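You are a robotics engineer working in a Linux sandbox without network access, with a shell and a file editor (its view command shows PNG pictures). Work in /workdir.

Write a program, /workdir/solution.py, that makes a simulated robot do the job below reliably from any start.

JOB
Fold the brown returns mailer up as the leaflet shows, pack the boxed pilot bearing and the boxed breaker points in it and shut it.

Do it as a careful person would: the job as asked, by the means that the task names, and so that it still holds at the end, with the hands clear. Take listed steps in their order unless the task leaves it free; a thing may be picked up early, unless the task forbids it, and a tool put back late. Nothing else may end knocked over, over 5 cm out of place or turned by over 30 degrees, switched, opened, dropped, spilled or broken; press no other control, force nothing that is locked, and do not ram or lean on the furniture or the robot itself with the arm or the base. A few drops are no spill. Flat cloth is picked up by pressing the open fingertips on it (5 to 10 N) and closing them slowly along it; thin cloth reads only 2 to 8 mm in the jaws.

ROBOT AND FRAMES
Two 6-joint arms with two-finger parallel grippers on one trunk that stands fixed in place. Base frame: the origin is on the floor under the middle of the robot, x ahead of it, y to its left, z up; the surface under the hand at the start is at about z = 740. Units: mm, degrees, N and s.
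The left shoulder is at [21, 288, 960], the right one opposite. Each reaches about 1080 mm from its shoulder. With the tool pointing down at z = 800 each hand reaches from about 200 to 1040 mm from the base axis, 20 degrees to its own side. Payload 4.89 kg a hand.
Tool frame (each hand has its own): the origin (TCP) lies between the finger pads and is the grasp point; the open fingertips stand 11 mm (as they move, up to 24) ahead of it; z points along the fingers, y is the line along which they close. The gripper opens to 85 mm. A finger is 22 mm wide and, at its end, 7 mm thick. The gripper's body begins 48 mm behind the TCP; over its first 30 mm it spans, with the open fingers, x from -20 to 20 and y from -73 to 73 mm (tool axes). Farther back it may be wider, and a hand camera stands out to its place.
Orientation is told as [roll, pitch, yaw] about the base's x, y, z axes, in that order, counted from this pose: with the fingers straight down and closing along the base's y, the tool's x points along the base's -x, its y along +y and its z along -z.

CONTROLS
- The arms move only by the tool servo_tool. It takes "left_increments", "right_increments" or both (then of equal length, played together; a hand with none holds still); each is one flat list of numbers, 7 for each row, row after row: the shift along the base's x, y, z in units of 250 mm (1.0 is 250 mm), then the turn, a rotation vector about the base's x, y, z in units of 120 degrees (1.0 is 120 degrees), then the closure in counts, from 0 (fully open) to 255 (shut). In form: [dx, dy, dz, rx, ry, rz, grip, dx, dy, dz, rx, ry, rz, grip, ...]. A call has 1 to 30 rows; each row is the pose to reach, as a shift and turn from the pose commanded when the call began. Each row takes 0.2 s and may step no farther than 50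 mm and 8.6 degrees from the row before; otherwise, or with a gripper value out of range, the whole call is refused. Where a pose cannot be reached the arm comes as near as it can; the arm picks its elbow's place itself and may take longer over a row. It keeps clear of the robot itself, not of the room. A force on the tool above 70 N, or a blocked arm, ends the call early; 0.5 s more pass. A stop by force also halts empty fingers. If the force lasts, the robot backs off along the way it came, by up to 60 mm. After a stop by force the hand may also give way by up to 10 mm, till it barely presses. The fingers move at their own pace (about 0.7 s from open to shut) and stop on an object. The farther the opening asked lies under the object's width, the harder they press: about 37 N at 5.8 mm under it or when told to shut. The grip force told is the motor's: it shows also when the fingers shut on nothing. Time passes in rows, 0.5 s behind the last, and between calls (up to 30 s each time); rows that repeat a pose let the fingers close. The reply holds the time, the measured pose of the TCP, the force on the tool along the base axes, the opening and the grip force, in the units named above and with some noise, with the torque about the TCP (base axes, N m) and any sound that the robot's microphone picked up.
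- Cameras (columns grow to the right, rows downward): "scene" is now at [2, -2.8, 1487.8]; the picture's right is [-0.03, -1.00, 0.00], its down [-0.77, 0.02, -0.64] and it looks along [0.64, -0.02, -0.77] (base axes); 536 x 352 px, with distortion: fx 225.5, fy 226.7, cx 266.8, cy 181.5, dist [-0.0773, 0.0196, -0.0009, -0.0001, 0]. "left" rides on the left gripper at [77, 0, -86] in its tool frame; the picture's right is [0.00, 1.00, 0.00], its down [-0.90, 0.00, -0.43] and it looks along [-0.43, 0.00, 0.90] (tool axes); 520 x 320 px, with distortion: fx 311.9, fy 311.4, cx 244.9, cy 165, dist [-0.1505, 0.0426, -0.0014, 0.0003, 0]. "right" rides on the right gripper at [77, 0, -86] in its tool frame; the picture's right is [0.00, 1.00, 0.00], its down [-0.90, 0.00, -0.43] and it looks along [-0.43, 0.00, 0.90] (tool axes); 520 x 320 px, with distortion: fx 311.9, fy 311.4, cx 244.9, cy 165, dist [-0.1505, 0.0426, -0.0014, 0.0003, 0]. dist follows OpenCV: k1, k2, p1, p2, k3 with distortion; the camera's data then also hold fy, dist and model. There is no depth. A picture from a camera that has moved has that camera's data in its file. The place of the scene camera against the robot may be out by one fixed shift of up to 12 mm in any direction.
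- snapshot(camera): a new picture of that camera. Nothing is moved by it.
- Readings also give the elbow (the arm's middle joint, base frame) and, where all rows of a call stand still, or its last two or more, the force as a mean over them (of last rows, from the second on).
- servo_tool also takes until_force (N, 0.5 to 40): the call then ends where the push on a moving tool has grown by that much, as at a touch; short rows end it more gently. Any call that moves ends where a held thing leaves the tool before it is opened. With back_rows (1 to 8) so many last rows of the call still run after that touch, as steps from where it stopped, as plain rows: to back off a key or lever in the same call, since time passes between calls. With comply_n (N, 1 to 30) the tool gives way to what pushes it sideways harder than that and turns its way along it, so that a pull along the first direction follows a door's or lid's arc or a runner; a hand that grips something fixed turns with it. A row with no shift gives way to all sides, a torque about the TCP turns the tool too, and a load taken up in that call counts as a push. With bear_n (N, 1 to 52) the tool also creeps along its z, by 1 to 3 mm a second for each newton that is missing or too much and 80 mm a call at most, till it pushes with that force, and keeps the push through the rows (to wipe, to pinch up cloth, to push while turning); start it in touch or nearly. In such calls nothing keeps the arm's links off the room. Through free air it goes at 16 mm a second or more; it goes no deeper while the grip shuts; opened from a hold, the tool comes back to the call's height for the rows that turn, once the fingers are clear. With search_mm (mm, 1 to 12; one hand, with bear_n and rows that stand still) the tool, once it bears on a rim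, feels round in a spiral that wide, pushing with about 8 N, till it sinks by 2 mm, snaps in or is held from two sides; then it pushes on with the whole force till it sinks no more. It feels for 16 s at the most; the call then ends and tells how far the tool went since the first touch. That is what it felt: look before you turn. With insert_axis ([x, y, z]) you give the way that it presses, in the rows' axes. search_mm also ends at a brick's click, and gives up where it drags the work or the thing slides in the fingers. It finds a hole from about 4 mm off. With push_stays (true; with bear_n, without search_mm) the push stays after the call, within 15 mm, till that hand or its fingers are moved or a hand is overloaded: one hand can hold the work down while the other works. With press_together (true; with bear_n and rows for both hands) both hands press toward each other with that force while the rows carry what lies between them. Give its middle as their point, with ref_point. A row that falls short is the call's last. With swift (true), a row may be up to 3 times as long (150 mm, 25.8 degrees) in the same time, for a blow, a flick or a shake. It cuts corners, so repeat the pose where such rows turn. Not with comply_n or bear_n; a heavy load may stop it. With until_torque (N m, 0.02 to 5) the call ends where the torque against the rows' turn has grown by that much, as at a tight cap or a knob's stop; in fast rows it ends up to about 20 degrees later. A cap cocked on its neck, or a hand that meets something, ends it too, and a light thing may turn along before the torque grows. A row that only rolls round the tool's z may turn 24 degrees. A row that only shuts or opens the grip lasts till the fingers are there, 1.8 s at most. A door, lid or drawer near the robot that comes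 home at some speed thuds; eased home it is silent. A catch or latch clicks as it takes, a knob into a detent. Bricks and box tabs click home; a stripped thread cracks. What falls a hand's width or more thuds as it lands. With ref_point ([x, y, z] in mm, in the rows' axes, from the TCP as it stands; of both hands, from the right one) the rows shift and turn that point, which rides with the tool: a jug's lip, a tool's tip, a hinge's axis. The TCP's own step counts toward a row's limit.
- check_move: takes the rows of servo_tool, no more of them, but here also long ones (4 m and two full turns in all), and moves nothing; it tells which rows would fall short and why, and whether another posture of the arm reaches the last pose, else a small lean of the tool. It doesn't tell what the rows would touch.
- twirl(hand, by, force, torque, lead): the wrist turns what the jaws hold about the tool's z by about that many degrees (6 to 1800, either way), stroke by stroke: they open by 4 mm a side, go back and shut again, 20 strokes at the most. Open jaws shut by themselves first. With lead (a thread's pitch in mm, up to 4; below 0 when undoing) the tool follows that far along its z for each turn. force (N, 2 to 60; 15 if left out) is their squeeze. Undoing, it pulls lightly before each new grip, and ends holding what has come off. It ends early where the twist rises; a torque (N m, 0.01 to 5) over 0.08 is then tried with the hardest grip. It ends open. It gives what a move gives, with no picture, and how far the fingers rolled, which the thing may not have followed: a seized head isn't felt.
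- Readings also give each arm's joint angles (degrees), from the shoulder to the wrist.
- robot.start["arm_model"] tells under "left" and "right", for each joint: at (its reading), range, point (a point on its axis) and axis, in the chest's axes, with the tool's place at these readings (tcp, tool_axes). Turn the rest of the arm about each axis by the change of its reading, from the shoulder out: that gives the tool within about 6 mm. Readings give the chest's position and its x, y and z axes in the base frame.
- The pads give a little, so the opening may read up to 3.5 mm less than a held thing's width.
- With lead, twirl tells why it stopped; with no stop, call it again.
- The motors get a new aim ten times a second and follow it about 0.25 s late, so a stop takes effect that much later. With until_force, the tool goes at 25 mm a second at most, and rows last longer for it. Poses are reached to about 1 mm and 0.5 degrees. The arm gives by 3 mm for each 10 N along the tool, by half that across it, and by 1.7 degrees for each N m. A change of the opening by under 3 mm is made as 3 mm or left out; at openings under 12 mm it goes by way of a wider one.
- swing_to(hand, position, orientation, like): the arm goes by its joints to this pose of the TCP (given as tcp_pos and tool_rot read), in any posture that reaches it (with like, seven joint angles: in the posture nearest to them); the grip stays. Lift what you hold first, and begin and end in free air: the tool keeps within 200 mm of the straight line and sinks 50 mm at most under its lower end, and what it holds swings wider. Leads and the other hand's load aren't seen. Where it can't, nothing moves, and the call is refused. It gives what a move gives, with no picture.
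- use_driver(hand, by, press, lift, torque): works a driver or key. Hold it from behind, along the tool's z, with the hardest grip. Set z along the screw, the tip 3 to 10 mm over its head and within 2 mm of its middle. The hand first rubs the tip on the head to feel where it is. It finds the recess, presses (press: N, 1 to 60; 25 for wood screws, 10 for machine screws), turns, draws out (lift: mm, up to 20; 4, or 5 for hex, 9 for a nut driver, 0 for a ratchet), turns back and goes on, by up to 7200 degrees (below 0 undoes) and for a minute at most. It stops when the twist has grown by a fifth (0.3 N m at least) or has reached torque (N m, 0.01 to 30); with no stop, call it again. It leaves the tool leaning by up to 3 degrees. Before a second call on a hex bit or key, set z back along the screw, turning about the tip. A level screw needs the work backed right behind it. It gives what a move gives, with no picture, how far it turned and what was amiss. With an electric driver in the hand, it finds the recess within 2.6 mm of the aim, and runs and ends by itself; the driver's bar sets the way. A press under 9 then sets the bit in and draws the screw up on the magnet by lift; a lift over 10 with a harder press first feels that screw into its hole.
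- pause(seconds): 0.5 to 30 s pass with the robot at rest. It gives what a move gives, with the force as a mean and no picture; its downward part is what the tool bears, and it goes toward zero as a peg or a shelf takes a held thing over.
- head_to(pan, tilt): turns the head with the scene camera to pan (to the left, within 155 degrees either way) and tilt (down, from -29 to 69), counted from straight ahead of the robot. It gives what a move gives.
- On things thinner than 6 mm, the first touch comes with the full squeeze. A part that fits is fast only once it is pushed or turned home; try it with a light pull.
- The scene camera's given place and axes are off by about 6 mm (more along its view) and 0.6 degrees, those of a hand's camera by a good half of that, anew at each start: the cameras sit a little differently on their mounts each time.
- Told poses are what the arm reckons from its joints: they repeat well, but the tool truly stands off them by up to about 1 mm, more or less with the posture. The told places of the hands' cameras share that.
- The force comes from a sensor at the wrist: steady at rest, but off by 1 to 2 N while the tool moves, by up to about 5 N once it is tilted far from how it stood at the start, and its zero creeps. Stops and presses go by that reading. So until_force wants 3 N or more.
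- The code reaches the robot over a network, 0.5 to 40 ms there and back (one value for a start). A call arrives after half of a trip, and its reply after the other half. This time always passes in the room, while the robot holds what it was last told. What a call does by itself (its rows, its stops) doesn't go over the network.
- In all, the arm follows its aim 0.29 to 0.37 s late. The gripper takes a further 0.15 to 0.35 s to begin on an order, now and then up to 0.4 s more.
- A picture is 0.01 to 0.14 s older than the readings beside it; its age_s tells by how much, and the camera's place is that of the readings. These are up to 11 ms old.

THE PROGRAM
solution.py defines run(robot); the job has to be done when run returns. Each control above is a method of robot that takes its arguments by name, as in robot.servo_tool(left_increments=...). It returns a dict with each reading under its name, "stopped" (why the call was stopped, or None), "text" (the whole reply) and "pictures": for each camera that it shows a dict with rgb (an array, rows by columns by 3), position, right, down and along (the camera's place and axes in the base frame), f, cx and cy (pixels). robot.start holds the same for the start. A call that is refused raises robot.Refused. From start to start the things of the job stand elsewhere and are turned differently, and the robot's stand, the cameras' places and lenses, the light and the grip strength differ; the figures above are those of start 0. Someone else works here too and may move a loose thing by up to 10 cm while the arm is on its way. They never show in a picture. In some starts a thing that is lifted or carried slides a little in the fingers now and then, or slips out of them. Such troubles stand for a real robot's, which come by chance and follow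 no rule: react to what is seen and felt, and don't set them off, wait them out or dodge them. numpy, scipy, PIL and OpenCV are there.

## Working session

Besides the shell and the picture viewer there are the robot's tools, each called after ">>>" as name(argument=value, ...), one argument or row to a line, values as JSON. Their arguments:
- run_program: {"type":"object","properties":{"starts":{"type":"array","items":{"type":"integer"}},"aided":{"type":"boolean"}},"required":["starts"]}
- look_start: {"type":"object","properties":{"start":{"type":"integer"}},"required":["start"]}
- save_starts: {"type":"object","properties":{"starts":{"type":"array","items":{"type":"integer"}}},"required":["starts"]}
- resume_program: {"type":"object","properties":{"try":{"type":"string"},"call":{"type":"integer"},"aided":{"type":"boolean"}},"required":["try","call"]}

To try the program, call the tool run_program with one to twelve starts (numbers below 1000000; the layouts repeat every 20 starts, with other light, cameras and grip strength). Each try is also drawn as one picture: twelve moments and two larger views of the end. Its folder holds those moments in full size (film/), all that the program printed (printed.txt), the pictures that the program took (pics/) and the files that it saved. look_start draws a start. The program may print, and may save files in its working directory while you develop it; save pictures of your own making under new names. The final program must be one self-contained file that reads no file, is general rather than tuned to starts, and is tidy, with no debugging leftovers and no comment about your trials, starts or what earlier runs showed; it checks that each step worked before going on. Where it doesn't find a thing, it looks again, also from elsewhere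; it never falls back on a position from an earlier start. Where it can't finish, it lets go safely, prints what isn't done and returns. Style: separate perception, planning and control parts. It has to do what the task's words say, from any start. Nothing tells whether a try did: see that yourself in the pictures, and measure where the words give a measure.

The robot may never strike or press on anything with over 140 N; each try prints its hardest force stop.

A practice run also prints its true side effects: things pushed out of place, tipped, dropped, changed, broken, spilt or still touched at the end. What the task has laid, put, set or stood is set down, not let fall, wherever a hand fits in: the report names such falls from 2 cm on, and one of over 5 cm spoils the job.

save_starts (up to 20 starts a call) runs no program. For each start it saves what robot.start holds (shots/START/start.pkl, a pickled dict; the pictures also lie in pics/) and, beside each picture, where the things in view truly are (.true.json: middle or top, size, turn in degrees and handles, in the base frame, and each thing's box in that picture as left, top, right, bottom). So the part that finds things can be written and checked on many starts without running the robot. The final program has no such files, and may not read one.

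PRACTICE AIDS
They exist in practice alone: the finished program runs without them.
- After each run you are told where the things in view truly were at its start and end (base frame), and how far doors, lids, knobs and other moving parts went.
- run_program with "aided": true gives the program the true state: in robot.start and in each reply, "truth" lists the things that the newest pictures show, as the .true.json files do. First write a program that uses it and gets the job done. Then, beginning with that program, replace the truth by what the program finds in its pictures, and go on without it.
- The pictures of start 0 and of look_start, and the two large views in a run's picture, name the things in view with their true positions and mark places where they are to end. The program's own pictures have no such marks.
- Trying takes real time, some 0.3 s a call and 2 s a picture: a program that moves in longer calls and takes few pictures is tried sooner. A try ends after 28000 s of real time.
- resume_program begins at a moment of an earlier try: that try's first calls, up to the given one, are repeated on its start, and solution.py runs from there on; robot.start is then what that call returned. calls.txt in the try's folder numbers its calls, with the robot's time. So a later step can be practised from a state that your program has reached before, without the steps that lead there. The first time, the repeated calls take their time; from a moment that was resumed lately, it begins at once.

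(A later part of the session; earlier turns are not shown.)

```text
truly, parts that move: brown returns mailer right lid wing turns from 90 (shut) to 0 (open) degrees: 0 at the start, 0 to 164.5 on the way, 89 at the end; brown returns mailer right back ear turns from 90 (shut) to 0 (open) degrees: 0 at the start, -61.5 to 163.1 on the way, 89.5 at the end; brown returns mailer right inner wall turns from 90 (shut) to 0 (open) degrees: -0 at the start, -0.2 to 109.6 on the way, 86.3 at the end; brown returns mailer right wall top turns from 90 (shut) to 0 (open) degrees: -0 at the start, -0 to 98.5 on the way, 93.1 at the end; brown returns mailer right outer wall turns from 90 (shut) to 0 (open) degrees: -0 at the start, -0 to 90.4 on the way, 89.6 at the end; brown returns mailer lid turns from 90 (shut) to 0 (open) degrees: -0 at the start, -32.3 to 91.5 on the way, 91.5 at the end; brown returns mailer tuck flap turns from 90 (shut) to 0 (open) degrees: -0 at the start, -0.3 to 120.6 on the way, 88.1 at the end; brown returns mailer back wall turns from 90 (shut) to 0 (open) degrees: -0 at the start, -0.1 to 157.2 on the way, 91.1 at the end
The mailer is folded, packed and shut.

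start 151: the program ran to its end; ended at 504 s after 305 calls; force stops 0; side effects: none; picture: runs/071_start151/film.png
truly, at the start (base frame, mm): brown returns mailer middle [680.0, 132.0, 741.0], turned -51.0 degrees; boxed pilot bearing middle [717.0, 385.0, 749.0], turned 145.0 degrees; brown returns mailer inside top [683.0, 135.0, 743.0], turned -51.0 degrees; boxed breaker points middle [696.0, -237.0, 749.0], turned 108.0 degrees; brown returns mailer left inner wall middle [561.0, 279.0, 741.0], turned to -0.0 degrees (shut 90.0, open 0.0); brown returns mailer left wall top middle [583.0, 253.0, 741.0], turned to -0.0 degrees (shut 90.0, open 0.0); brown returns mailer left outer wall middle [605.0, 226.0, 741.0], turned to -0.0 degrees (shut 90.0, open 0.0); brown returns mailer right front ear middle [684.0, -2.0, 741.0], turned to -0.0 degrees (shut 90.0, open 0.0); brown returns mailer left back ear middle [676.0, 267.0, 741.0], turned to 0.0 degrees (shut 90.0, open 0.0); brown returns mailer left front ear middle [549.0, 165.0, 741.0], turned to -0.0 degrees (shut 90.0, open 0.0); brown returns mailer left lid wing middle [745.0, 314.0, 741.0], turned to 0.0 degrees (shut 90.0, open 0.0); brown returns mailer right inner wall middle [799.0, -14.0, 741.0], turned to -0.0 degrees (shut 90.0, open 0.0); brown returns mailer right wall top middle [778.0, 12.0, 741.0], turned to -0.0 degrees (shut 90.0, open 0.0); brown returns mailer front wall middle [616.0, 80.0, 741.0], turned to 0.0 degrees (shut 90.0, open 0.0); brown returns mailer right outer wall middle [756.0, 39.0, 741.0], turned to -0.0 degrees (shut 90.0, open 0.0); brown returns mailer back wall middle [745.0, 185.0, 741.0], turned to -0.0 degrees (shut 90.0, open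 0.0)
truly, at the end (base frame, mm): brown returns mailer left wall top middle [575.0, 87.0, 804.0], turned to 92.1 degrees (shut 90.0, open 0.0); brown returns mailer right wall top middle [572.0, -83.0, 804.0], turned to 92.0 degrees (shut 90.0, open 0.0); brown returns mailer left lid wing middle [577.0, 80.0, 779.0], turned to 89.0 degrees (shut 90.0, open 0.0); brown returns mailer right lid wing middle [574.0, -75.0, 779.0], turned to 89.1 degrees (shut 90.0, open 0.0); brown returns mailer left outer wall middle [575.0, 91.0, 773.0], turned to 89.6 degrees (shut 90.0, open 0.0); brown returns mailer left inner wall middle [575.0, 84.0, 774.0], turned to 87.2 degrees (shut 90.0, open 0.0); brown returns mailer right outer wall middle [572.0, -86.0, 773.0], turned to 89.6 degrees (shut 90.0, open 0.0); brown returns mailer right inner wall middle [572.0, -79.0, 774.0], turned to 87.3 degrees (shut 90.0, open 0.0); brown returns mailer lid middle [574.0, 2.0, 802.0], turned to 91.5 degrees (shut 90.0, open 0.0); brown returns mailer back wall middle [625.0, 1.0, 773.0], turned to 91.1 degrees (shut 90.0, open 0.0); brown returns mailer front wall middle [522.0, 3.0, 773.0], turned to 89.2 degrees (shut 90.0, open 0.0)
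truly, parts that move: brown returns mailer left inner wall turns from 90 (shut) to 0 (open) degrees: -0 at the start, -0 to 110.5 on the way, 87.2 at the end; brown returns mailer left wall top turns from 90 (shut) to 0 (open) degrees: -0 at the start, -0 to 98.1 on the way, 92.1 at the end; brown returns mailer left outer wall turns from 90 (shut) to 0 (open) degrees: -0 at the start, -0 to 90.4 on the way, 89.6 at the end; brown returns mailer right front ear turns from 90 (shut) to 0 (open) degrees: -0 at the start, -0 to 168.9 on the way, 89.5 at the end; brown returns mailer left back ear turns from 90 (shut) to 0 (open) degrees: 0 at the start, -51 to 163.6 on the way, 89.4 at the end; brown returns mailer left front ear turns from 90 (shut) to 0 (open) degrees: -0 at the start, -0 to 167.4 on the way, 89.4 at the end; brown returns mailer left lid wing turns from 90 (shut) to 0 (open) degrees: 0 at the start, 0 to 168.8 on the way, 89 at the end; brown returns mailer right inner wall turns from 90 (shut) to 0 (open) degrees: -0 at the start, -0.4 to 109.7 on the way, 87.3 at the end
The mailer is folded, packed and shut.

start 152: the program ran to its end; ended at 458 s after 266 calls; force stops 0; side effects: none; picture: runs/071_start152/film.png
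truly, at the start (base frame, mm): brown returns mailer middle [690.0, -28.0, 741.0], turned -60.0 degrees; boxed pilot bearing middle [730.0, 228.0, 749.0], turned 158.0 degrees; brown returns mailer inside top [693.0, -26.0, 743.0], turned -60.0 degrees; boxed breaker points middle [724.0, -306.0, 749.0], turned 77.0 degrees; brown returns mailer left inner wall middle [595.0, 135.0, 741.0], turned to -0.0 degrees (shut 90.0, open 0.0); brown returns mailer left wall top middle [612.0, 106.0, 741.0], turned to -0.0 degrees (shut 90.0, open 0.0); brown returns mailer left outer wall middle [630.0, 75.0, 741.0], turned to -0.0 degrees (shut 90.0, open 0.0); brown returns mailer left front ear middle [565.0, 24.0, 741.0], turned to -0.0 degrees (shut 90.0, open 0.0); brown returns mailer left back ear middle [706.0, 105.0, 741.0], turned to 0.0 degrees (shut 90.0, open 0.0); brown returns mailer front wall middle [618.0, -70.0, 741.0], turned to 0.0 degrees (shut 90.0, open 0.0); brown returns mailer right front ear middle [673.0, -162.0, 741.0], turned to -0.0 degrees (shut 90.0, open 0.0); brown returns mailer right inner wall middle [784.0, -192.0, 741.0], turned to -0.0 degrees (shut 90.0, open 0.0); brown returns mailer left lid wing middle [782.0, 140.0, 741.0], turned to 0.0 degrees (shut 90.0, open 0.0); brown returns mailer right wall top middle [767.0, -163.0, 741.0], turned to -0.0 degrees (shut 90.0, open 0.0); brown returns mailer back wall middle [762.0, 13.0, 741.0], turned to -0.0 degrees (shut 90.0, open 0.0); brown returns mailer right outer wall middle [750.0, -132.0, 741.0], turned to -0.0 degrees (shut 90.0, open 0.0)
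truly, at the end (base frame, mm): brown returns mailer left wall top middle [579.0, 89.0, 804.0], turned to 92.1 degrees (shut 90.0, open 0.0); brown returns mailer right wall top middle [575.0, -81.0, 804.0], turned to 91.9 degrees (shut 90.0, open 0.0); brown returns mailer left lid wing middle [581.0, 82.0, 779.0], turned to 89.0 degrees (shut 90.0, open 0.0); brown returns mailer right lid wing middle [577.0, -73.0, 779.0], turned to 89.1 degrees (shut 90.0, open 0.0); brown returns mailer left outer wall middle [579.0, 93.0, 773.0], turned to 89.6 degrees (shut 90.0, open 0.0); brown returns mailer right outer wall middle [575.0, -84.0, 773.0], turned to 89.6 degrees (shut 90.0, open 0.0); brown returns mailer left inner wall middle [579.0, 86.0, 774.0], turned to 87.3 degrees (shut 90.0, open 0.0); brown returns mailer right inner wall middle [575.0, -77.0, 774.0], turned to 87.4 degrees (shut 90.0, open 0.0); brown returns mailer lid middle [577.0, 4.0, 802.0], turned to 91.5 degrees (shut 90.0, open 0.0); brown returns mailer back wall middle [628.0, 3.0, 773.0], turned to 91.1 degrees (shut 90.0, open 0.0); brown returns mailer front wall middle [525.0, 5.0, 773.0], turned to 89.3 degrees (shut 90.0, open 0.0); mailer leaflet middle [1070.0, 89.0, 873.0], turned -81.0 degrees
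truly, parts that move: brown returns mailer left inner wall turns from 90 (shut) to 0 (open) degrees: -0 at the start, -0.1 to 109.1 on the way, 87.3 at the end; brown returns mailer left wall top turns from 90 (shut) to 0 (open) degrees: -0 at the start, -0 to 98.1 on the way, 92.1 at the end; brown returns mailer left outer wall turns from 90 (shut) to 0 (open) degrees: -0 at the start, -0 to 90.4 on the way, 89.6 at the end; brown returns mailer left front ear turns from 90 (shut) to 0 (open) degrees: -0 at the start, -0 to 164.7 on the way, 89.4 at the end; brown returns mailer left back ear turns from 90 (shut) to 0 (open) degrees: 0 at the start, -49.2 to 164.4 on the way, 89.4 at the end; brown returns mailer front wall turns from 90 (shut) to 0 (open) degrees: 0 at the start, 0 to 89.8 on the way, 89.3 at the end; brown returns mailer right front ear turns from 90 (shut) to 0 (open) degrees: -0 at the start, -0 to 169.8 on the way, 89.4 at the end; brown returns mailer right inner wall turns from 90 (shut) to 0 (open) degrees: -0 at the start, -0.1 to 108.6 on the way, 87.4 at the end
The mailer is folded, packed and shut.

start 153: the program ran to its end; ended at 508 s after 311 calls; force stops 0; side effects: none; picture: runs/071_start153/film.png
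truly, at the start (base frame, mm): brown returns mailer middle [524.0, -52.0, 741.0], turned -113.0 degrees; boxed pilot bearing middle [629.0, 281.0, 749.0], turned 53.0 degrees; brown returns mailer inside top [528.0, -54.0, 743.0], turned -113.0 degrees; boxed breaker points middle [570.0, -309.0, 749.0], turned -2.0 degrees; brown returns mailer right lid wing middle [637.0, -208.0, 741.0], turned to 0.0 degrees (shut 90.0, open 0.0); brown returns mailer right back ear middle [558.0, -183.0, 741.0], turned to 0.0 degrees (shut 90.0, open 0.0); brown returns mailer left inner wall middle [597.0, 122.0, 741.0], turned to -0.0 degrees (shut 90.0, open 0.0); brown returns mailer left front ear middle [490.0, 78.0, 741.0], turned to -0.0 degrees (shut 90.0, open 0.0); brown returns mailer left wall top middle [584.0, 90.0, 741.0], turned to -0.0 degrees (shut 90.0, open 0.0); brown returns mailer right inner wall middle [451.0, -226.0, 741.0], turned to -0.0 degrees (shut 90.0, open 0.0); brown returns mailer left outer wall middle [570.0, 58.0, 741.0], turned to -0.0 degrees (shut 90.0, open 0.0); brown returns mailer right wall top middle [464.0, -195.0, 741.0], turned to -0.0 degrees (shut 90.0, open 0.0); brown returns mailer tuck flap middle [747.0, -146.0, 741.0], turned to -0.0 degrees (shut 90.0, open 0.0); brown returns mailer lid middle [676.0, -116.0, 741.0], turned to -0.0 degrees (shut 90.0, open 0.0); brown returns mailer right outer wall middle [478.0, -163.0, 741.0], turned to -0.0 degrees (shut 90.0, open 0.0); brown returns mailer back wall middle [601.0, -85.0, 741.0], turned to -0.0 degrees (shut 90.0, open 0.0)
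truly, at the end (base frame, mm): brown returns mailer left wall top middle [571.0, 88.0, 804.0], turned to 92.5 degrees (shut 90.0, open 0.0); brown returns mailer right wall top middle [572.0, -82.0, 804.0], turned to 92.3 degrees (shut 90.0, open 0.0); brown returns mailer left lid wing middle [572.0, 81.0, 779.0], turned to 89.0 degrees (shut 90.0, open 0.0); brown returns mailer right lid wing middle [574.0, -74.0, 779.0], turned to 89.0 degrees (shut 90.0, open 0.0); brown returns mailer left outer wall middle [571.0, 92.0, 773.0], turned to 89.6 degrees (shut 90.0, open 0.0); brown returns mailer left inner wall middle [571.0, 85.0, 774.0], turned to 86.9 degrees (shut 90.0, open 0.0); brown returns mailer right outer wall middle [572.0, -85.0, 773.0], turned to 89.6 degrees (shut 90.0, open 0.0); brown returns mailer right inner wall middle [572.0, -78.0, 774.0], turned to 87.0 degrees (shut 90.0, open 0.0); brown returns mailer lid middle [572.0, 3.0, 802.0], turned to 91.5 degrees (shut 90.0, open 0.0); brown returns mailer back wall middle [622.0, 4.0, 773.0], turned to 91.1 degrees (shut 90.0, open 0.0); brown returns mailer front wall middle [520.0, 3.0, 773.0], turned to 89.3 degrees (shut 90.0, open 0.0); mailer leaflet middle [966.0, -1.0, 873.0], turned -101.0 degrees
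truly, parts that move: brown returns mailer right lid wing turns from 90 (shut) to 0 (open) degrees: 0 at the start, 0 to 165.8 on the way, 89 at the end; brown returns mailer right back ear turns from 90 (shut) to 0 (open) degrees: 0 at the start, -46.9 to 160.3 on the way, 89.5 at the end; brown returns mailer left inner wall turns from 90 (shut) to 0 (open) degrees: -0 at the start, -0.1 to 108.9 on the way, 86.9 at the end; brown returns mailer left front ear turns from 90 (shut) to 0 (open) degrees: -0 at the start, -0 to 170.8 on the way, 89.4 at the end; brown returns mailer left wall top turns from 90 (shut) to 0 (open) degrees: -0 at the start, -0 to 98.5 on the way, 92.5 at the end; brown returns mailer right inner wall turns from 90 (shut) to 0 (open) degrees: -0 at the start, -0.2 to 109.1 on the way, 87 at the end; brown returns mailer left outer wall turns from 90 (shut) to 0 (open) degrees: -0 at the start, -0 to 90.4 on the way, 89.6 at the end; brown returns mailer right wall top turns from 90 (shut) to 0 (open) degrees: -0 at the start, -0 to 99 on the way, 92.3 at the end
Could not raise the front wall: the front wall was missed
The mailer is folded, packed and shut.

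start 154: the program ran to its end; ended at 487 s after 276 calls; force stops 0; side effects: none; picture: runs/071_start154/film.png
truly, at the start (base frame, mm): brown returns mailer middle [492.0, 24.0, 741.0], turned -108.0 degrees; boxed pilot bearing middle [566.0, 336.0, 749.0], turned 123.0 degrees; brown returns mailer inside top [496.0, 23.0, 743.0], turned -108.0 degrees; boxed breaker points middle [625.0, -239.0, 749.0], turned -26.0 degrees; brown returns mailer right lid wing middle [616.0, -122.0, 741.0], turned to 0.0 degrees (shut 90.0, open 0.0); brown returns mailer right back ear middle [536.0, -103.0, 741.0], turned to 0.0 degrees (shut 90.0, open 0.0); brown returns mailer left inner wall middle [551.0, 204.0, 741.0], turned to -0.0 degrees (shut 90.0, open 0.0); brown returns mailer left wall top middle [540.0, 171.0, 741.0], turned to -0.0 degrees (shut 90.0, open 0.0); brown returns mailer left outer wall middle [529.0, 138.0, 741.0], turned to -0.0 degrees (shut 90.0, open 0.0); brown returns mailer tuck flap middle [722.0, -51.0, 741.0], turned to -0.0 degrees (shut 90.0, open 0.0); brown returns mailer left front ear middle [448.0, 152.0, 741.0], turned to -0.0 degrees (shut 90.0, open 0.0); brown returns mailer lid middle [648.0, -27.0, 741.0], turned to -0.0 degrees (shut 90.0, open 0.0); brown returns mailer left back ear middle [603.0, 101.0, 741.0], turned to 0.0 degrees (shut 90.0, open 0.0); brown returns mailer right inner wall middle [433.0, -155.0, 741.0], turned to -0.0 degrees (shut 90.0, open 0.0); brown returns mailer right wall top middle [443.0, -123.0, 741.0], turned to -0.0 degrees (shut 90.0, open 0.0); brown returns mailer right outer wall middle [454.0, -90.0, 741.0], turned to -0.0 degrees (shut 90.0, open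 0.0)
truly, at the end (base frame, mm): brown returns mailer left wall top middle [575.0, 90.0, 804.0], turned to 91.5 degrees (shut 90.0, open 0.0); brown returns mailer right wall top middle [572.0, -80.0, 804.0], turned to 92.2 degrees (shut 90.0, open 0.0); brown returns mailer left lid wing middle [577.0, 82.0, 779.0], turned to 89.0 degrees (shut 90.0, open 0.0); brown returns mailer right lid wing middle [574.0, -73.0, 779.0], turned to 89.0 degrees (shut 90.0, open 0.0); brown returns mailer left outer wall middle [576.0, 93.0, 773.0], turned to 89.6 degrees (shut 90.0, open 0.0); brown returns mailer right outer wall middle [572.0, -84.0, 773.0], turned to 89.6 degrees (shut 90.0, open 0.0); brown returns mailer left inner wall middle [575.0, 86.0, 774.0], turned to 87.8 degrees (shut 90.0, open 0.0); brown returns mailer right inner wall middle [572.0, -76.0, 774.0], turned to 87.2 degrees (shut 90.0, open 0.0); brown returns mailer lid middle [574.0, 5.0, 802.0], turned to 91.5 degrees (shut 90.0, open 0.0); brown returns mailer back wall middle [625.0, 4.0, 773.0], turned to 91.1 degrees (shut 90.0, open 0.0); brown returns mailer front wall middle [522.0, 6.0, 773.0], turned to 89.2 degrees (shut 90.0, open 0.0); mailer leaflet middle [962.0, 88.0, 873.0], turned -78.0 degrees
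truly, parts that move: brown returns mailer right lid wing turns from 90 (shut) to 0 (open) degrees: 0 at the start, 0 to 168.4 on the way, 89 at the end; brown returns mailer right back ear turns from 90 (shut) to 0 (open) degrees: 0 at the start, -60.8 to 162.6 on the way, 89.5 at the end; brown returns mailer left inner wall turns from 90 (shut) to 0 (open) degrees: -0 at the start, -0 to 109.2 on the way, 87.8 at the end; brown returns mailer left wall top turns from 90 (shut) to 0 (open) degrees: -0 at the start, -0 to 98 on the way, 91.5 at the end; brown returns mailer left outer wall turns from 90 (shut) to 0 (open) degrees: -0 at the start, -0 to 90.4 on the way, 89.6 at the end; brown returns mailer tuck flap turns from 90 (shut) to 0 (open) degrees: -0 at the start, -0.4 to 117.1 on the way, 88.1 at the end; brown returns mailer left front ear turns from 90 (shut) to 0 (open) degrees: -0 at the start, -0 to 168.9 on the way, 89.5 at the end; brown returns mailer lid turns from 90 (shut) to 0 (open) degrees: -0 at the start, -32.4 to 91.5 on the way, 91.5 at the end
The mailer is folded, packed and shut.

start 155: the program ran to its end; ended at 442 s after 251 calls; force stops 0; side effects: none; picture: runs/071_start155/film.png
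truly, at the start (base frame, mm): brown returns mailer middle [577.0, -28.0, 741.0], turned -81.0 degrees; boxed pilot bearing middle [700.0, 332.0, 749.0], turned 51.0 degrees; brown returns mailer inside top [581.0, -28.0, 743.0], turned -81.0 degrees; boxed breaker points middle [668.0, -335.0, 749.0], turned 153.0 degrees; brown returns mailer right inner wall middle [608.0, -215.0, 741.0], turned to -0.0 degrees (shut 90.0, open 0.0); brown returns mailer right wall top middle [602.0, -181.0, 741.0], turned to -0.0 degrees (shut 90.0, open 0.0); brown returns mailer right outer wall middle [596.0, -147.0, 741.0], turned to -0.0 degrees (shut 90.0, open 0.0); brown returns mailer right back ear middle [675.0, -121.0, 741.0], turned to 0.0 degrees (shut 90.0, open 0.0); brown returns mailer left inner wall middle [546.0, 158.0, 741.0], turned to -0.0 degrees (shut 90.0, open 0.0); brown returns mailer left wall top middle [551.0, 124.0, 741.0], turned to -0.0 degrees (shut 90.0, open 0.0); brown returns mailer right front ear middle [514.0, -148.0, 741.0], turned to -0.0 degrees (shut 90.0, open 0.0); brown returns mailer left back ear middle [640.0, 91.0, 741.0], turned to 0.0 degrees (shut 90.0, open 0.0); brown returns mailer right lid wing middle [755.0, -100.0, 741.0], turned to 0.0 degrees (shut 90.0, open 0.0); brown returns mailer left lid wing middle [722.0, 97.0, 741.0], turned to 0.0 degrees (shut 90.0, open 0.0); brown returns mailer left outer wall middle [557.0, 90.0, 741.0], turned to -0.0 degrees (shut 90.0, open 0.0); brown returns mailer back wall middle [659.0, -15.0, 741.0], turned to -0.0 degrees (shut 90.0, open 0.0)
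truly, at the end (base frame, mm): brown returns mailer left wall top middle [573.0, 89.0, 804.0], turned to 91.2 degrees (shut 90.0, open 0.0); brown returns mailer right wall top middle [576.0, -82.0, 804.0], turned to 92.0 degrees (shut 90.0, open 0.0); brown returns mailer left lid wing middle [575.0, 81.0, 779.0], turned to 89.0 degrees (shut 90.0, open 0.0); brown returns mailer right lid wing middle [577.0, -74.0, 779.0], turned to 89.0 degrees (shut 90.0, open 0.0); brown returns mailer left outer wall middle [573.0, 92.0, 773.0], turned to 89.6 degrees (shut 90.0, open 0.0); brown returns mailer right outer wall middle [576.0, -85.0, 773.0], turned to 89.6 degrees (shut 90.0, open 0.0); brown returns mailer left inner wall middle [573.0, 85.0, 774.0], turned to 88.2 degrees (shut 90.0, open 0.0); brown returns mailer right inner wall middle [576.0, -78.0, 774.0], turned to 87.3 degrees (shut 90.0, open 0.0); brown returns mailer lid middle [575.0, 4.0, 802.0], turned to 91.5 degrees (shut 90.0, open 0.0); brown returns mailer back wall middle [625.0, 4.0, 773.0], turned to 91.1 degrees (shut 90.0, open 0.0); brown returns mailer front wall middle [523.0, 3.0, 773.0], turned to 89.2 degrees (shut 90.0, open 0.0); mailer leaflet middle [1063.0, -44.0, 873.0], turned -84.0 degrees
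truly, parts that move: brown returns mailer right inner wall turns from 90 (shut) to 0 (open) degrees: -0 at the start, -0 to 109.9 on the way, 87.3 at the end; brown returns mailer right wall top turns from 90 (shut) to 0 (open) degrees: -0 at the start, -0 to 98.2 on the way, 92 at the end; brown returns mailer right outer wall turns from 90 (shut) to 0 (open) degrees: -0 at the start, -0.1 to 90.4 on the way, 89.6 at the end; brown returns mailer right back ear turns from 90 (shut) to 0 (open) degrees: 0 at the start, -52.3 to 162.8 on the way, 89.4 at the end; brown returns mailer left inner wall turns from 90 (shut) to 0 (open) degrees: -0 at the start, -0 to 109.4 on the way, 88.2 at the end; brown returns mailer left wall top turns from 90 (shut) to 0 (open) degrees: -0 at the start, -0 to 98.1 on the way, 91.2 at the end; brown returns mailer right front ear turns from 90 (shut) to 0 (open) degrees: -0 at the start, -0 to 169.2 on the way, 89.4 at the end; brown returns mailer left back ear turns from 90 (shut) to 0 (open) degrees: 0 at the start, -49.9 to 162.1 on the way, 89.4 at the end
The mailer is folded, packed and shut.

start 156: the program ran to its end; ended at 454 s after 268 calls; force stops 0; side effects: none; picture: runs/071_start156/film.png
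truly, at the start (base frame, mm): brown returns mailer middle [495.0, 93.0, 741.0], turned -110.0 degrees; boxed pilot bearing middle [621.0, 462.0, 749.0], turned 70.0 degrees; brown returns mailer inside top [499.0, 92.0, 743.0], turned -110.0 degrees; boxed breaker points middle [625.0, -217.0, 749.0], turned -151.0 degrees; brown returns mailer left inner wall middle [559.0, 271.0, 741.0], turned to -0.0 degrees (shut 90.0, open 0.0); brown returns mailer right lid wing middle [616.0, -57.0, 741.0], turned to 0.0 degrees (shut 90.0, open 0.0); brown returns mailer right back ear middle [535.0, -36.0, 741.0], turned to 0.0 degrees (shut 90.0, open 0.0); brown returns mailer left wall top middle [547.0, 239.0, 741.0], turned to -0.0 degrees (shut 90.0, open 0.0); brown returns mailer lid middle [650.0, 37.0, 741.0], turned to -0.0 degrees (shut 90.0, open 0.0); brown returns mailer left outer wall middle [535.0, 206.0, 741.0], turned to -0.0 degrees (shut 90.0, open 0.0); brown returns mailer tuck flap middle [723.0, 11.0, 741.0], turned to -0.0 degrees (shut 90.0, open 0.0); brown returns mailer back wall middle [573.0, 65.0, 741.0], turned to -0.0 degrees (shut 90.0, open 0.0); brown returns mailer right wall top middle [442.0, -53.0, 741.0], turned to -0.0 degrees (shut 90.0, open 0.0); brown returns mailer right outer wall middle [454.0, -20.0, 741.0], turned to -0.0 degrees (shut 90.0, open 0.0); brown returns mailer right inner wall middle [431.0, -85.0, 741.0], turned to -0.0 degrees (shut 90.0, open 0.0); brown returns mailer left front ear middle [454.0, 222.0, 741.0], turned to -0.0 degrees (shut 90.0, open 0.0)
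truly, at the end (base frame, mm): brown returns mailer left wall top middle [565.0, 90.0, 804.0], turned to 92.4 degrees (shut 90.0, open 0.0); brown returns mailer right wall top middle [569.0, -81.0, 804.0], turned to 93.1 degrees (shut 90.0, open 0.0); brown returns mailer left lid wing middle [567.0, 82.0, 779.0], turned to 89.0 degrees (shut 90.0, open 0.0); brown returns mailer left outer wall middle [565.0, 93.0, 773.0], turned to 89.6 degrees (shut 90.0, open 0.0); brown returns mailer right lid wing middle [571.0, -73.0, 779.0], turned to 89.0 degrees (shut 90.0, open 0.0); brown returns mailer left inner wall middle [566.0, 86.0, 774.0], turned to 87.0 degrees (shut 90.0, open 0.0); brown returns mailer right outer wall middle [569.0, -84.0, 773.0], turned to 89.6 degrees (shut 90.0, open 0.0); brown returns mailer right inner wall middle [569.0, -77.0, 773.0], turned to 86.3 degrees (shut 90.0, open 0.0); brown returns mailer lid middle [568.0, 5.0, 802.0], turned to 91.5 degrees (shut 90.0, open 0.0); brown returns mailer back wall middle [618.0, 6.0, 773.0], turned to 91.1 degrees (shut 90.0, open 0.0); brown returns mailer front wall middle [516.0, 3.0, 773.0], turned to 89.2 degrees (shut 90.0, open 0.0); mailer leaflet middle [972.0, 115.0, 873.0], turned -100.0 degrees
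truly, parts that move: brown returns mailer left inner wall turns from 90 (shut) to 0 (open) degrees: -0 at the start, -0 to 108.6 on the way, 87 at the end; brown returns mailer right lid wing turns from 90 (shut) to 0 (open) degrees: 0 at the start, 0 to 163.5 on the way, 89 at the end; brown returns mailer right back ear turns from 90 (shut) to 0 (open) degrees: 0 at the start, -46.5 to 161.3 on the way, 89.4 at the end; brown returns mailer left wall top turns from 90 (shut) to 0 (open) degrees: -0 at the start, -0 to 98.6 on the way, 92.4 at the end; brown returns mailer lid turns from 90 (shut) to 0 (open) degrees: -0 at the start, -31 to 91.5 on the way, 91.5 at the end; brown returns mailer left outer wall turns from 90 (shut) to 0 (open) degrees: -0 at the start, -0 to 90.4 on the way, 89.6 at the end; brown returns mailer tuck flap turns from 90 (shut) to 0 (open) degrees: -0 at the start, -0.9 to 113.8 on the way, 88.1 at the end; brown returns mailer back wall turns from 90 (shut) to 0 (open) degrees: -0 at the start, -0 to 152.8 on the way, 91.1 at the end
The mailer is folded, packed and shut.

start 157: the program ran to its end; ended at 478 s after 286 calls; force stops 0; side effects: none; picture: runs/071_start157/film.png
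truly, at the start (base frame, mm): brown returns mailer middle [659.0, -85.0, 741.0], turned -87.0 degrees; boxed pilot bearing middle [653.0, 281.0, 749.0], turned 104.0 degrees; brown returns mailer inside top [663.0, -85.0, 743.0], turned -87.0 degrees; boxed breaker points middle [731.0, -443.0, 749.0], turned 55.0 degrees; brown returns mailer left inner wall middle [650.0, 104.0, 741.0], turned to -0.0 degrees (shut 90.0, open 0.0); brown returns mailer left wall top middle [651.0, 70.0, 741.0], turned to -0.0 degrees (shut 90.0, open 0.0); brown returns mailer left front ear middle [572.0, 18.0, 741.0], turned to -0.0 degrees (shut 90.0, open 0.0); brown returns mailer left outer wall middle [653.0, 35.0, 741.0], turned to -0.0 degrees (shut 90.0, open 0.0); brown returns mailer right inner wall middle [668.0, -274.0, 741.0], turned to -0.0 degrees (shut 90.0, open 0.0); brown returns mailer right wall top middle [666.0, -240.0, 741.0], turned to -0.0 degrees (shut 90.0, open 0.0); brown returns mailer right outer wall middle [665.0, -205.0, 741.0], turned to -0.0 degrees (shut 90.0, open 0.0); brown returns mailer left back ear middle [735.0, 26.0, 741.0], turned to 0.0 degrees (shut 90.0, open 0.0); brown returns mailer right front ear middle [583.0, -196.0, 741.0], turned to -0.0 degrees (shut 90.0, open 0.0); brown returns mailer front wall middle [576.0, -89.0, 741.0], turned to 0.0 degrees (shut 90.0, open 0.0); brown returns mailer right back ear middle [746.0, -189.0, 741.0], turned to 0.0 degrees (shut 90.0, open 0.0); brown returns mailer left lid wing middle [818.0, 23.0, 741.0], turned to 0.0 degrees (shut 90.0, open 0.0)
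truly, at the end (base frame, mm): brown returns mailer right wall top middle [570.0, -80.0, 804.0], turned to 92.2 degrees (shut 90.0, open 0.0); brown returns mailer left wall top middle [567.0, 90.0, 805.0], turned to 89.8 degrees (shut 90.0, open 0.0); brown returns mailer right lid wing middle [571.0, -72.0, 779.0], turned to 89.0 degrees (shut 90.0, open 0.0); brown returns mailer left lid wing middle [569.0, 83.0, 779.0], turned to 89.0 degrees (shut 90.0, open 0.0); brown returns mailer right outer wall middle [570.0, -83.0, 773.0], turned to 89.6 degrees (shut 90.0, open 0.0); brown returns mailer left outer wall middle [567.0, 94.0, 773.0], turned to 89.6 degrees (shut 90.0, open 0.0); brown returns mailer right inner wall middle [570.0, -76.0, 774.0], turned to 87.1 degrees (shut 90.0, open 0.0); brown returns mailer left inner wall middle [567.0, 87.0, 774.0], turned to 89.6 degrees (shut 90.0, open 0.0); brown returns mailer lid middle [569.0, 5.0, 802.0], turned to 91.5 degrees (shut 90.0, open 0.0); brown returns mailer back wall middle [620.0, 6.0, 773.0], turned to 91.1 degrees (shut 90.0, open 0.0); brown returns mailer front wall middle [517.0, 4.0, 773.0], turned to 89.3 degrees (shut 90.0, open 0.0); mailer leaflet middle [1058.0, -105.0, 873.0], turned -81.0 degrees
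truly, parts that move: brown returns mailer left inner wall turns from 90 (shut) to 0 (open) degrees: -0 at the start, -0.1 to 109.7 on the way, 89.6 at the end; brown returns mailer left wall top turns from 90 (shut) to 0 (open) degrees: -0 at the start, -0 to 98.5 on the way, 89.8 at the end; brown returns mailer left front ear turns from 90 (shut) to 0 (open) degrees: -0 at the start, -0 to 172 on the way, 89.4 at the end; brown returns mailer left outer wall turns from 90 (shut) to 0 (open) degrees: -0 at the start, -0 to 90.4 on the way, 89.6 at the end; brown returns mailer right inner wall turns from 90 (shut) to 0 (open) degrees: -0 at the start, -0.3 to 110.3 on the way, 87.1 at the end; brown returns mailer right wall top turns from 90 (shut) to 0 (open) degrees: -0 at the start, -0 to 98.9 on the way, 92.2 at the end; brown returns mailer right outer wall turns from 90 (shut) to 0 (open) degrees: -0 at the start, -0 to 90.4 on the way, 89.6 at the end; brown returns mailer left back ear turns from 90 (shut) to 0 (open) degrees: 0 at the start, -51.2 to 159.8 on the way, 89.4 at the end
Could not make room: the part slipped out
The mailer is folded, packed and shut.

start 158: the program ran to its end; ended at 481 s after 280 calls; force stops 0; side effects: none; picture: runs/071_start158/film.png
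truly, at the start (base frame, mm): brown returns mailer middle [579.0, -6.0, 741.0], turned -78.0 degrees; boxed pilot bearing middle [692.0, 248.0, 749.0], turned -22.0 degrees; brown returns mailer inside top [583.0, -5.0, 743.0], turned -78.0 degrees; boxed breaker points middle [616.0, -333.0, 749.0], turned 131.0 degrees; brown returns mailer right inner wall middle [619.0, -191.0, 741.0], turned to -0.0 degrees (shut 90.0, open 0.0); brown returns mailer right wall top middle [612.0, -157.0, 741.0], turned to -0.0 degrees (shut 90.0, open 0.0); brown returns mailer right outer wall middle [605.0, -123.0, 741.0], turned to -0.0 degrees (shut 90.0, open 0.0); brown returns mailer right back ear middle [682.0, -94.0, 741.0], turned to 0.0 degrees (shut 90.0, open 0.0); brown returns mailer right front ear middle [522.0, -128.0, 741.0], turned to -0.0 degrees (shut 90.0, open 0.0); brown returns mailer left inner wall middle [539.0, 179.0, 741.0], turned to -0.0 degrees (shut 90.0, open 0.0); brown returns mailer left wall top middle [547.0, 145.0, 741.0], turned to -0.0 degrees (shut 90.0, open 0.0); brown returns mailer left back ear middle [636.0, 116.0, 741.0], turned to 0.0 degrees (shut 90.0, open 0.0); brown returns mailer left outer wall middle [554.0, 111.0, 741.0], turned to -0.0 degrees (shut 90.0, open 0.0); brown returns mailer left lid wing middle [719.0, 126.0, 741.0], turned to 0.0 degrees (shut 90.0, open 0.0); brown returns mailer right lid wing middle [761.0, -69.0, 741.0], turned to 0.0 degrees (shut 90.0, open 0.0); brown returns mailer left front ear middle [477.0, 82.0, 741.0], turned to -0.0 degrees (shut 90.0, open 0.0)
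truly, at the end (base frame, mm): brown returns mailer left wall top middle [579.0, 89.0, 804.0], turned to 92.5 degrees (shut 90.0, open 0.0); brown returns mailer right wall top middle [572.0, -82.0, 804.0], turned to 92.0 degrees (shut 90.0, open 0.0); brown returns mailer left lid wing middle [580.0, 81.0, 779.0], turned to 89.0 degrees (shut 90.0, open 0.0); brown returns mailer left outer wall middle [579.0, 92.0, 773.0], turned to 89.6 degrees (shut 90.0, open 0.0); brown returns mailer right lid wing middle [574.0, -74.0, 779.0], turned to 89.0 degrees (shut 90.0, open 0.0); brown returns mailer left inner wall middle [578.0, 85.0, 774.0], turned to 86.9 degrees (shut 90.0, open 0.0); brown returns mailer right outer wall middle [572.0, -85.0, 773.0], turned to 89.6 degrees (shut 90.0, open 0.0); brown returns mailer right inner wall middle [572.0, -78.0, 774.0], turned to 87.3 degrees (shut 90.0, open 0.0); brown returns mailer lid middle [576.0, 3.0, 802.0], turned to 91.5 degrees (shut 90.0, open 0.0); brown returns mailer back wall middle [626.0, 1.0, 773.0], turned to 91.1 degrees (shut 90.0, open 0.0); brown returns mailer front wall middle [523.0, 5.0, 773.0], turned to 89.2 degrees (shut 90.0, open 0.0); mailer leaflet middle [1004.0, 51.0, 873.0], turned -92.0 degrees
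truly, parts that move: brown returns mailer right inner wall turns from 90 (shut) to 0 (open) degrees: -0 at the start, -0.1 to 109.7 on the way, 87.3 at the end; brown returns mailer right wall top turns from 90 (shut) to 0 (open) degrees: -0 at the start, -0 to 98.9 on the way, 92 at the end; brown returns mailer right outer wall turns from 90 (shut) to 0 (open) degrees: -0 at the start, -0 to 90.4 on the way, 89.6 at the end; brown returns mailer right back ear turns from 90 (shut) to 0 (open) degrees: 0 at the start, -53.5 to 162.4 on the way, 89.4 at the end; brown returns mailer right front ear turns from 90 (shut) to 0 (open) degrees: -0 at the start, -0 to 170.5 on the way, 89.4 at the end; brown returns mailer left inner wall turns from 90 (shut) to 0 (open) degrees: -0 at the start, -0.1 to 109.1 on the way, 86.9 at the end; brown returns mailer left wall top turns from 90 (shut) to 0 (open) degrees: -0 at the start, -0 to 98.3 on the way, 92.5 at the end; brown returns mailer left back ear turns from 90 (shut) to 0 (open) degrees: 0 at the start, -50.9 to 165.4 on the way, 89.4 at the end
The mailer is folded, packed and shut.

start 159: the program ran to its end; ended at 459 s after 275 calls; force stops 0; side effects: none; picture: runs/071_start159/film.png
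truly, at the start (base frame, mm): brown returns mailer middle [567.0, 134.0, 741.0], turned -85.0 degrees; boxed pilot bearing middle [659.0, 397.0, 749.0], turned -29.0 degrees; brown returns mailer inside top [571.0, 135.0, 743.0], turned -85.0 degrees; boxed breaker points middle [645.0, -291.0, 749.0], turned -96.0 degrees; brown returns mailer left inner wall middle [552.0, 323.0, 741.0], turned to -0.0 degrees (shut 90.0, open 0.0); brown returns mailer left wall top middle [554.0, 289.0, 741.0], turned to -0.0 degrees (shut 90.0, open 0.0); brown returns mailer left back ear middle [639.0, 248.0, 741.0], turned to 0.0 degrees (shut 90.0, open 0.0); brown returns mailer right inner wall middle [582.0, -54.0, 741.0], turned to -0.0 degrees (shut 90.0, open 0.0); brown returns mailer left lid wing middle [723.0, 247.0, 741.0], turned to 0.0 degrees (shut 90.0, open 0.0); brown returns mailer left outer wall middle [557.0, 254.0, 741.0], turned to -0.0 degrees (shut 90.0, open 0.0); brown returns mailer right wall top middle [579.0, -20.0, 741.0], turned to -0.0 degrees (shut 90.0, open 0.0); brown returns mailer right outer wall middle [576.0, 15.0, 741.0], turned to -0.0 degrees (shut 90.0, open 0.0); brown returns mailer right back ear middle [657.0, 34.0, 741.0], turned to 0.0 degrees (shut 90.0, open 0.0); brown returns mailer left front ear middle [477.0, 235.0, 741.0], turned to -0.0 degrees (shut 90.0, open 0.0); brown returns mailer right lid wing middle [739.0, 48.0, 741.0], turned to 0.0 degrees (shut 90.0, open 0.0); brown returns mailer right front ear middle [494.0, 21.0, 741.0], turned to -0.0 degrees (shut 90.0, open 0.0)
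truly, at the end (base frame, mm): brown returns mailer left wall top middle [574.0, 88.0, 804.0], turned to 92.1 degrees (shut 90.0, open 0.0); brown returns mailer right wall top middle [571.0, -83.0, 804.0], turned to 92.5 degrees (shut 90.0, open 0.0); brown returns mailer left lid wing middle [576.0, 80.0, 779.0], turned to 89.0 degrees (shut 90.0, open 0.0); brown returns mailer left outer wall middle [575.0, 91.0, 773.0], turned to 89.6 degrees (shut 90.0, open 0.0); brown returns mailer right lid wing middle [572.0, -75.0, 779.0], turned to 89.1 degrees (shut 90.0, open 0.0); brown returns mailer left inner wall middle [574.0, 84.0, 774.0], turned to 87.2 degrees (shut 90.0, open 0.0); brown returns mailer right outer wall middle [570.0, -86.0, 773.0], turned to 89.6 degrees (shut 90.0, open 0.0); brown returns mailer right inner wall middle [571.0, -79.0, 774.0], turned to 86.9 degrees (shut 90.0, open 0.0); brown returns mailer lid middle [573.0, 2.0, 802.0], turned to 91.5 degrees (shut 90.0, open 0.0); brown returns mailer back wall middle [623.0, 1.0, 773.0], turned to 91.1 degrees (shut 90.0, open 0.0); brown returns mailer front wall middle [521.0, 4.0, 773.0], turned to 89.2 degrees (shut 90.0, open 0.0); mailer leaflet middle [1013.0, -13.0, 873.0], turned -101.0 degrees
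truly, parts that move: brown returns mailer left inner wall turns from 90 (shut) to 0 (open) degrees: -0 at the start, -0 to 109.5 on the way, 87.2 at the end; brown returns mailer left wall top turns from 90 (shut) to 0 (open) degrees: -0 at the start, -0 to 98.9 on the way, 92.1 at the end; brown returns mailer left back ear turns from 90 (shut) to 0 (open) degrees: 0 at the start, -49.2 to 165.7 on the way, 89.4 at the end; brown returns mailer right inner wall turns from 90 (shut) to 0 (open) degrees: -0 at the start, -0 to 109.8 on the way, 86.9 at the end; brown returns mailer left lid wing turns from 90 (shut) to 0 (open) degrees: 0 at the start, 0 to 168.7 on the way, 89 at the end; brown returns mailer left outer wall turns from 90 (shut) to 0 (open) degrees: -0 at the start, -0 to 90.4 on the way, 89.6 at the end; brown returns mailer right wall top turns from 90 (shut) to 0 (open) degrees: -0 at the start, -0 to 99 on the way, 92.5 at the end; brown returns mailer right outer wall turns from 90 (shut) to 0 (open) degrees: -0 at the start, -0.1 to 90.4 on the way, 89.6 at the end
The mailer is folded, packed and shut.
```

```bash
cd /workdir; cp -r src dev/src_071; grep -B6 -A3 "front wall was missed t" runs/071_start153/log.txt | cut -c1-170; echo; grep -B6 -A12 "slipped out t" runs/071_start157/log.txt | cut -c1-170; echo; for f in runs/07[01]*/log.txt; do echo -n "${f:14:3} "; awk '/^== 3/{on=1} /^== 4/{on=0} on&&/seen/{l=$0} END{printf "%s | ", substr(l,index(l,"err"))}' $f | sed 's/Lbe.*back=/back=/; s/ front=.*|/ |/'; grep -c click $f | tr '\n' ' '; grep -cE "^  rim" $f | tr '\n' ' '; grep -E "^  steer" $f | grep -oE "L\[[^]]*\]" | tr '\n' ' '; grep -E "^  home" $f | tail -1 | grep -oE "L\[[^]]*\]"; done
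```

```text
  seen4 t0 562 -2 y-4.0 err +0.4 -1.2 +0.0
      share 0.84 [(103, 28), (54, 1)]
  seen5 t0 563 -2 y-4.0 err +0.8 -0.6 -0.0
  bite 1.5  t70 L[-2,0,29] w86.0 R[-11,0,3] w62.8 | 563 -1 741 y-4 t0
  lifted    t74 L[-3,0,31] w86.0 R[0,-1,0] w60.8 | 565 -1 741 y-3 t0
PRINT Could not raise the front wall: the front wall was missed
  TROUBLE the front wall was missed t84 L[-2,0,30] w86.0 R[2,0,-1] w0.0 | 565 -1 741 y-3 t0
      share 0.98 [(217, 3), (229, 5), (227, 3)]
  seen6 t0 564 0 y-3.5 err -0.3 -0.6 -0.5 front=2/0
      share 0.96 [(183, 13), (102, 1), (83, 0)]

  blue by left 652 281 y104  err -0.8 -0.3 +0
  blue by left 652 281 y15  err -0.8 +0.2 +1
  picked    t18 L[0,-1,0] w51.9 R[0,0,0] w85.3 | 659 -85 741 y3 t0
  !! stopped in row 3 (left hand): the held thing left the tool; the commanded pose is now the measured one
  !! stopped in row 1 (left hand): the held thing left the tool; the commanded pose is now the measured one
PRINT Could not make room: the part slipped out
  TROUBLE the part slipped out t21 L[0,-1,0] w0.0 R[1,0,0] w85.3 | 659 -85 741 y3 t0
      share 0.97 [(198, 6), (210, 9), (222, 5)]
  seen2 t0 657 -85 y3.0 err -1.7 +0.2 -0.0
  blue by left 679 304 y104  err -1.7 +0.2 -0
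  blue by left 680 304 y14  err -1.0 +0.1 +0
  blue by left 680 305 y14  err -1.0 +0.6 +0
  picked    t40 L[0,0,1] w51.9 R[1,1,0] w85.3 | 659 -85 741 y3 t0
  down      t42 L[1,0,1] w51.9 R[0,0,1] w85.3 | 659 -85 741 y3 t0
  blue by left 680 305 y14  err -1.3 -0.7 +0
== 2 raise the front wall (call 38)
      share 0.96 [(163, 12), (110, 2), (87, 0)]
  seen3 t0 658 -85 y2.8 err -0.5 -0.5 -0.2
  pressed   t52 L[-1,1,5] w0.0 R[-2,-2,10] w0.0 | 659 -85 741 y3 t0

140 err +0.4 -0.5 -0.2 back=94/93 | 2 2 L[-1,1,4] L[-1,2,3] L[3,1,2] L[3,4,2] L[3,1,2] L[0,2,7]
141 err -0.1 -0.1 -0.2 back=94/93 | 2 2 L[-2,1,2] L[-2,1,3] L[3,0,0] L[4,0,0] L[3,1,1] L[0,1,7]
142 err -1.0 -0.4 +1.0 back=93/92 | 2 2 L[-2,0,3] L[-2,1,4] L[-2,1,5] L[2,1,3] L[1,1,3] L[0,3,8]
143 err +0.4 +1.1 -0.8 back=95/93 | 2 2 L[3,3,21] L[5,4,20] L[-1,0,6] L[-3,-2,4] L[2,0,0] L[2,0,0] L[-3,-3,2] L[0,0,6]
144 err +1.1 -0.6 -0.8 back=94/93 | 2 2 L[-1,1,3] L[1,-1,4] L[4,0,2] L[2,0,2] L[2,0,2] L[0,0,5]
145 err +0.3 -0.1 -1.1 back=95/92 | 2 2 L[-2,-2,2] L[0,2,4] L[1,2,2] L[2,-1,1] L[0,-1,2] L[0,1,7]
146 err -0.0 -0.1 +0.5 back=94/93 | 2 2 L[-2,0,3] L[-2,-1,4] L[3,-1,2] L[-2,1,2] L[2,0,1] L[0,1,8]
147 err -0.0 +0.5 +0.8 back=94/92 | 2 2 L[-1,-1,3] L[-2,0,5] L[2,0,3] L[1,0,3] L[2,0,3] L[0,0,8]
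148 err +0.5 -1.2 +0.2 back=95/93 | 2 2 L[-1,0,2] L[0,0,3] L[-1,1,4] L[3,0,2] L[2,0,3] L[0,1,8]
149 err -0.2 -1.5 -1.2 back=95/93 | 2 2 L[-2,0,3] L[-1,-1,3] L[2,-1,2] L[-1,1,2] L[0,0,3] L[0,0,9]
150 err +1.0 +0.4 +0.3 back=96/95 | 2 2 L[0,0,3] L[-1,0,2] L[-1,2,4] L[4,0,1] L[3,1,2] L[2,2,8]
151 err +1.0 +0.6 -0.6 back=94/93 | 2 2 L[-1,0,2] L[-2,0,4] L[2,0,2] L[3,0,1] L[0,0,2] L[0,1,6]
152 err +0.8 +1.1 -0.3 back=93/92 | 2 2 L[-1,-1,2] L[-1,4,2] L[0,2,2] L[-2,2,2] L[-3,3,2] L[-1,2,5]
153 err +0.3 -0.4 +0.4 back=93/91 | 2 2 L[-1,-1,2] L[-2,-1,3] L[3,-1,2] L[2,0,3] L[-1,0,2] L[0,0,6]
154 err +0.2 +1.6 -0.5 back=95/94 | 2 2 L[-1,0,2] L[-2,0,2] L[2,-1,1] L[3,-1,0] L[2,-1,0] L[0,1,6]
155 err +2.0 +0.2 +0.5 back=94/93 | 2 2 L[-2,1,3] L[-2,1,4] L[2,0,2] L[2,0,2] L[2,0,3] L[-1,1,7]
156 err -0.3 -0.2 -0.4 back=93/91 | 2 2 L[-2,-2,2] L[-2,-1,3] L[2,0,2] L[2,0,1] L[2,2,2] L[0,0,6]
157 err -0.4 +0.2 +0.4 back=95/93 | 2 2 L[-2,0,2] L[-2,1,2] L[2,1,2] L[1,0,1] L[0,0,1] L[-1,1,5]
158 err +1.8 +0.3 -0.4 back=94/93 | 2 2 L[-1,0,3] L[-2,-1,4] L[3,0,2] L[-1,-1,3] L[2,-1,2] L[0,1,8]
159 err +0.7 -0.8 -0.4 back=94/92 | 2 2 L[-1,1,3] L[0,2,4] L[2,2,2] L[3,2,3] L[2,2,4] L[0,2,8]
```

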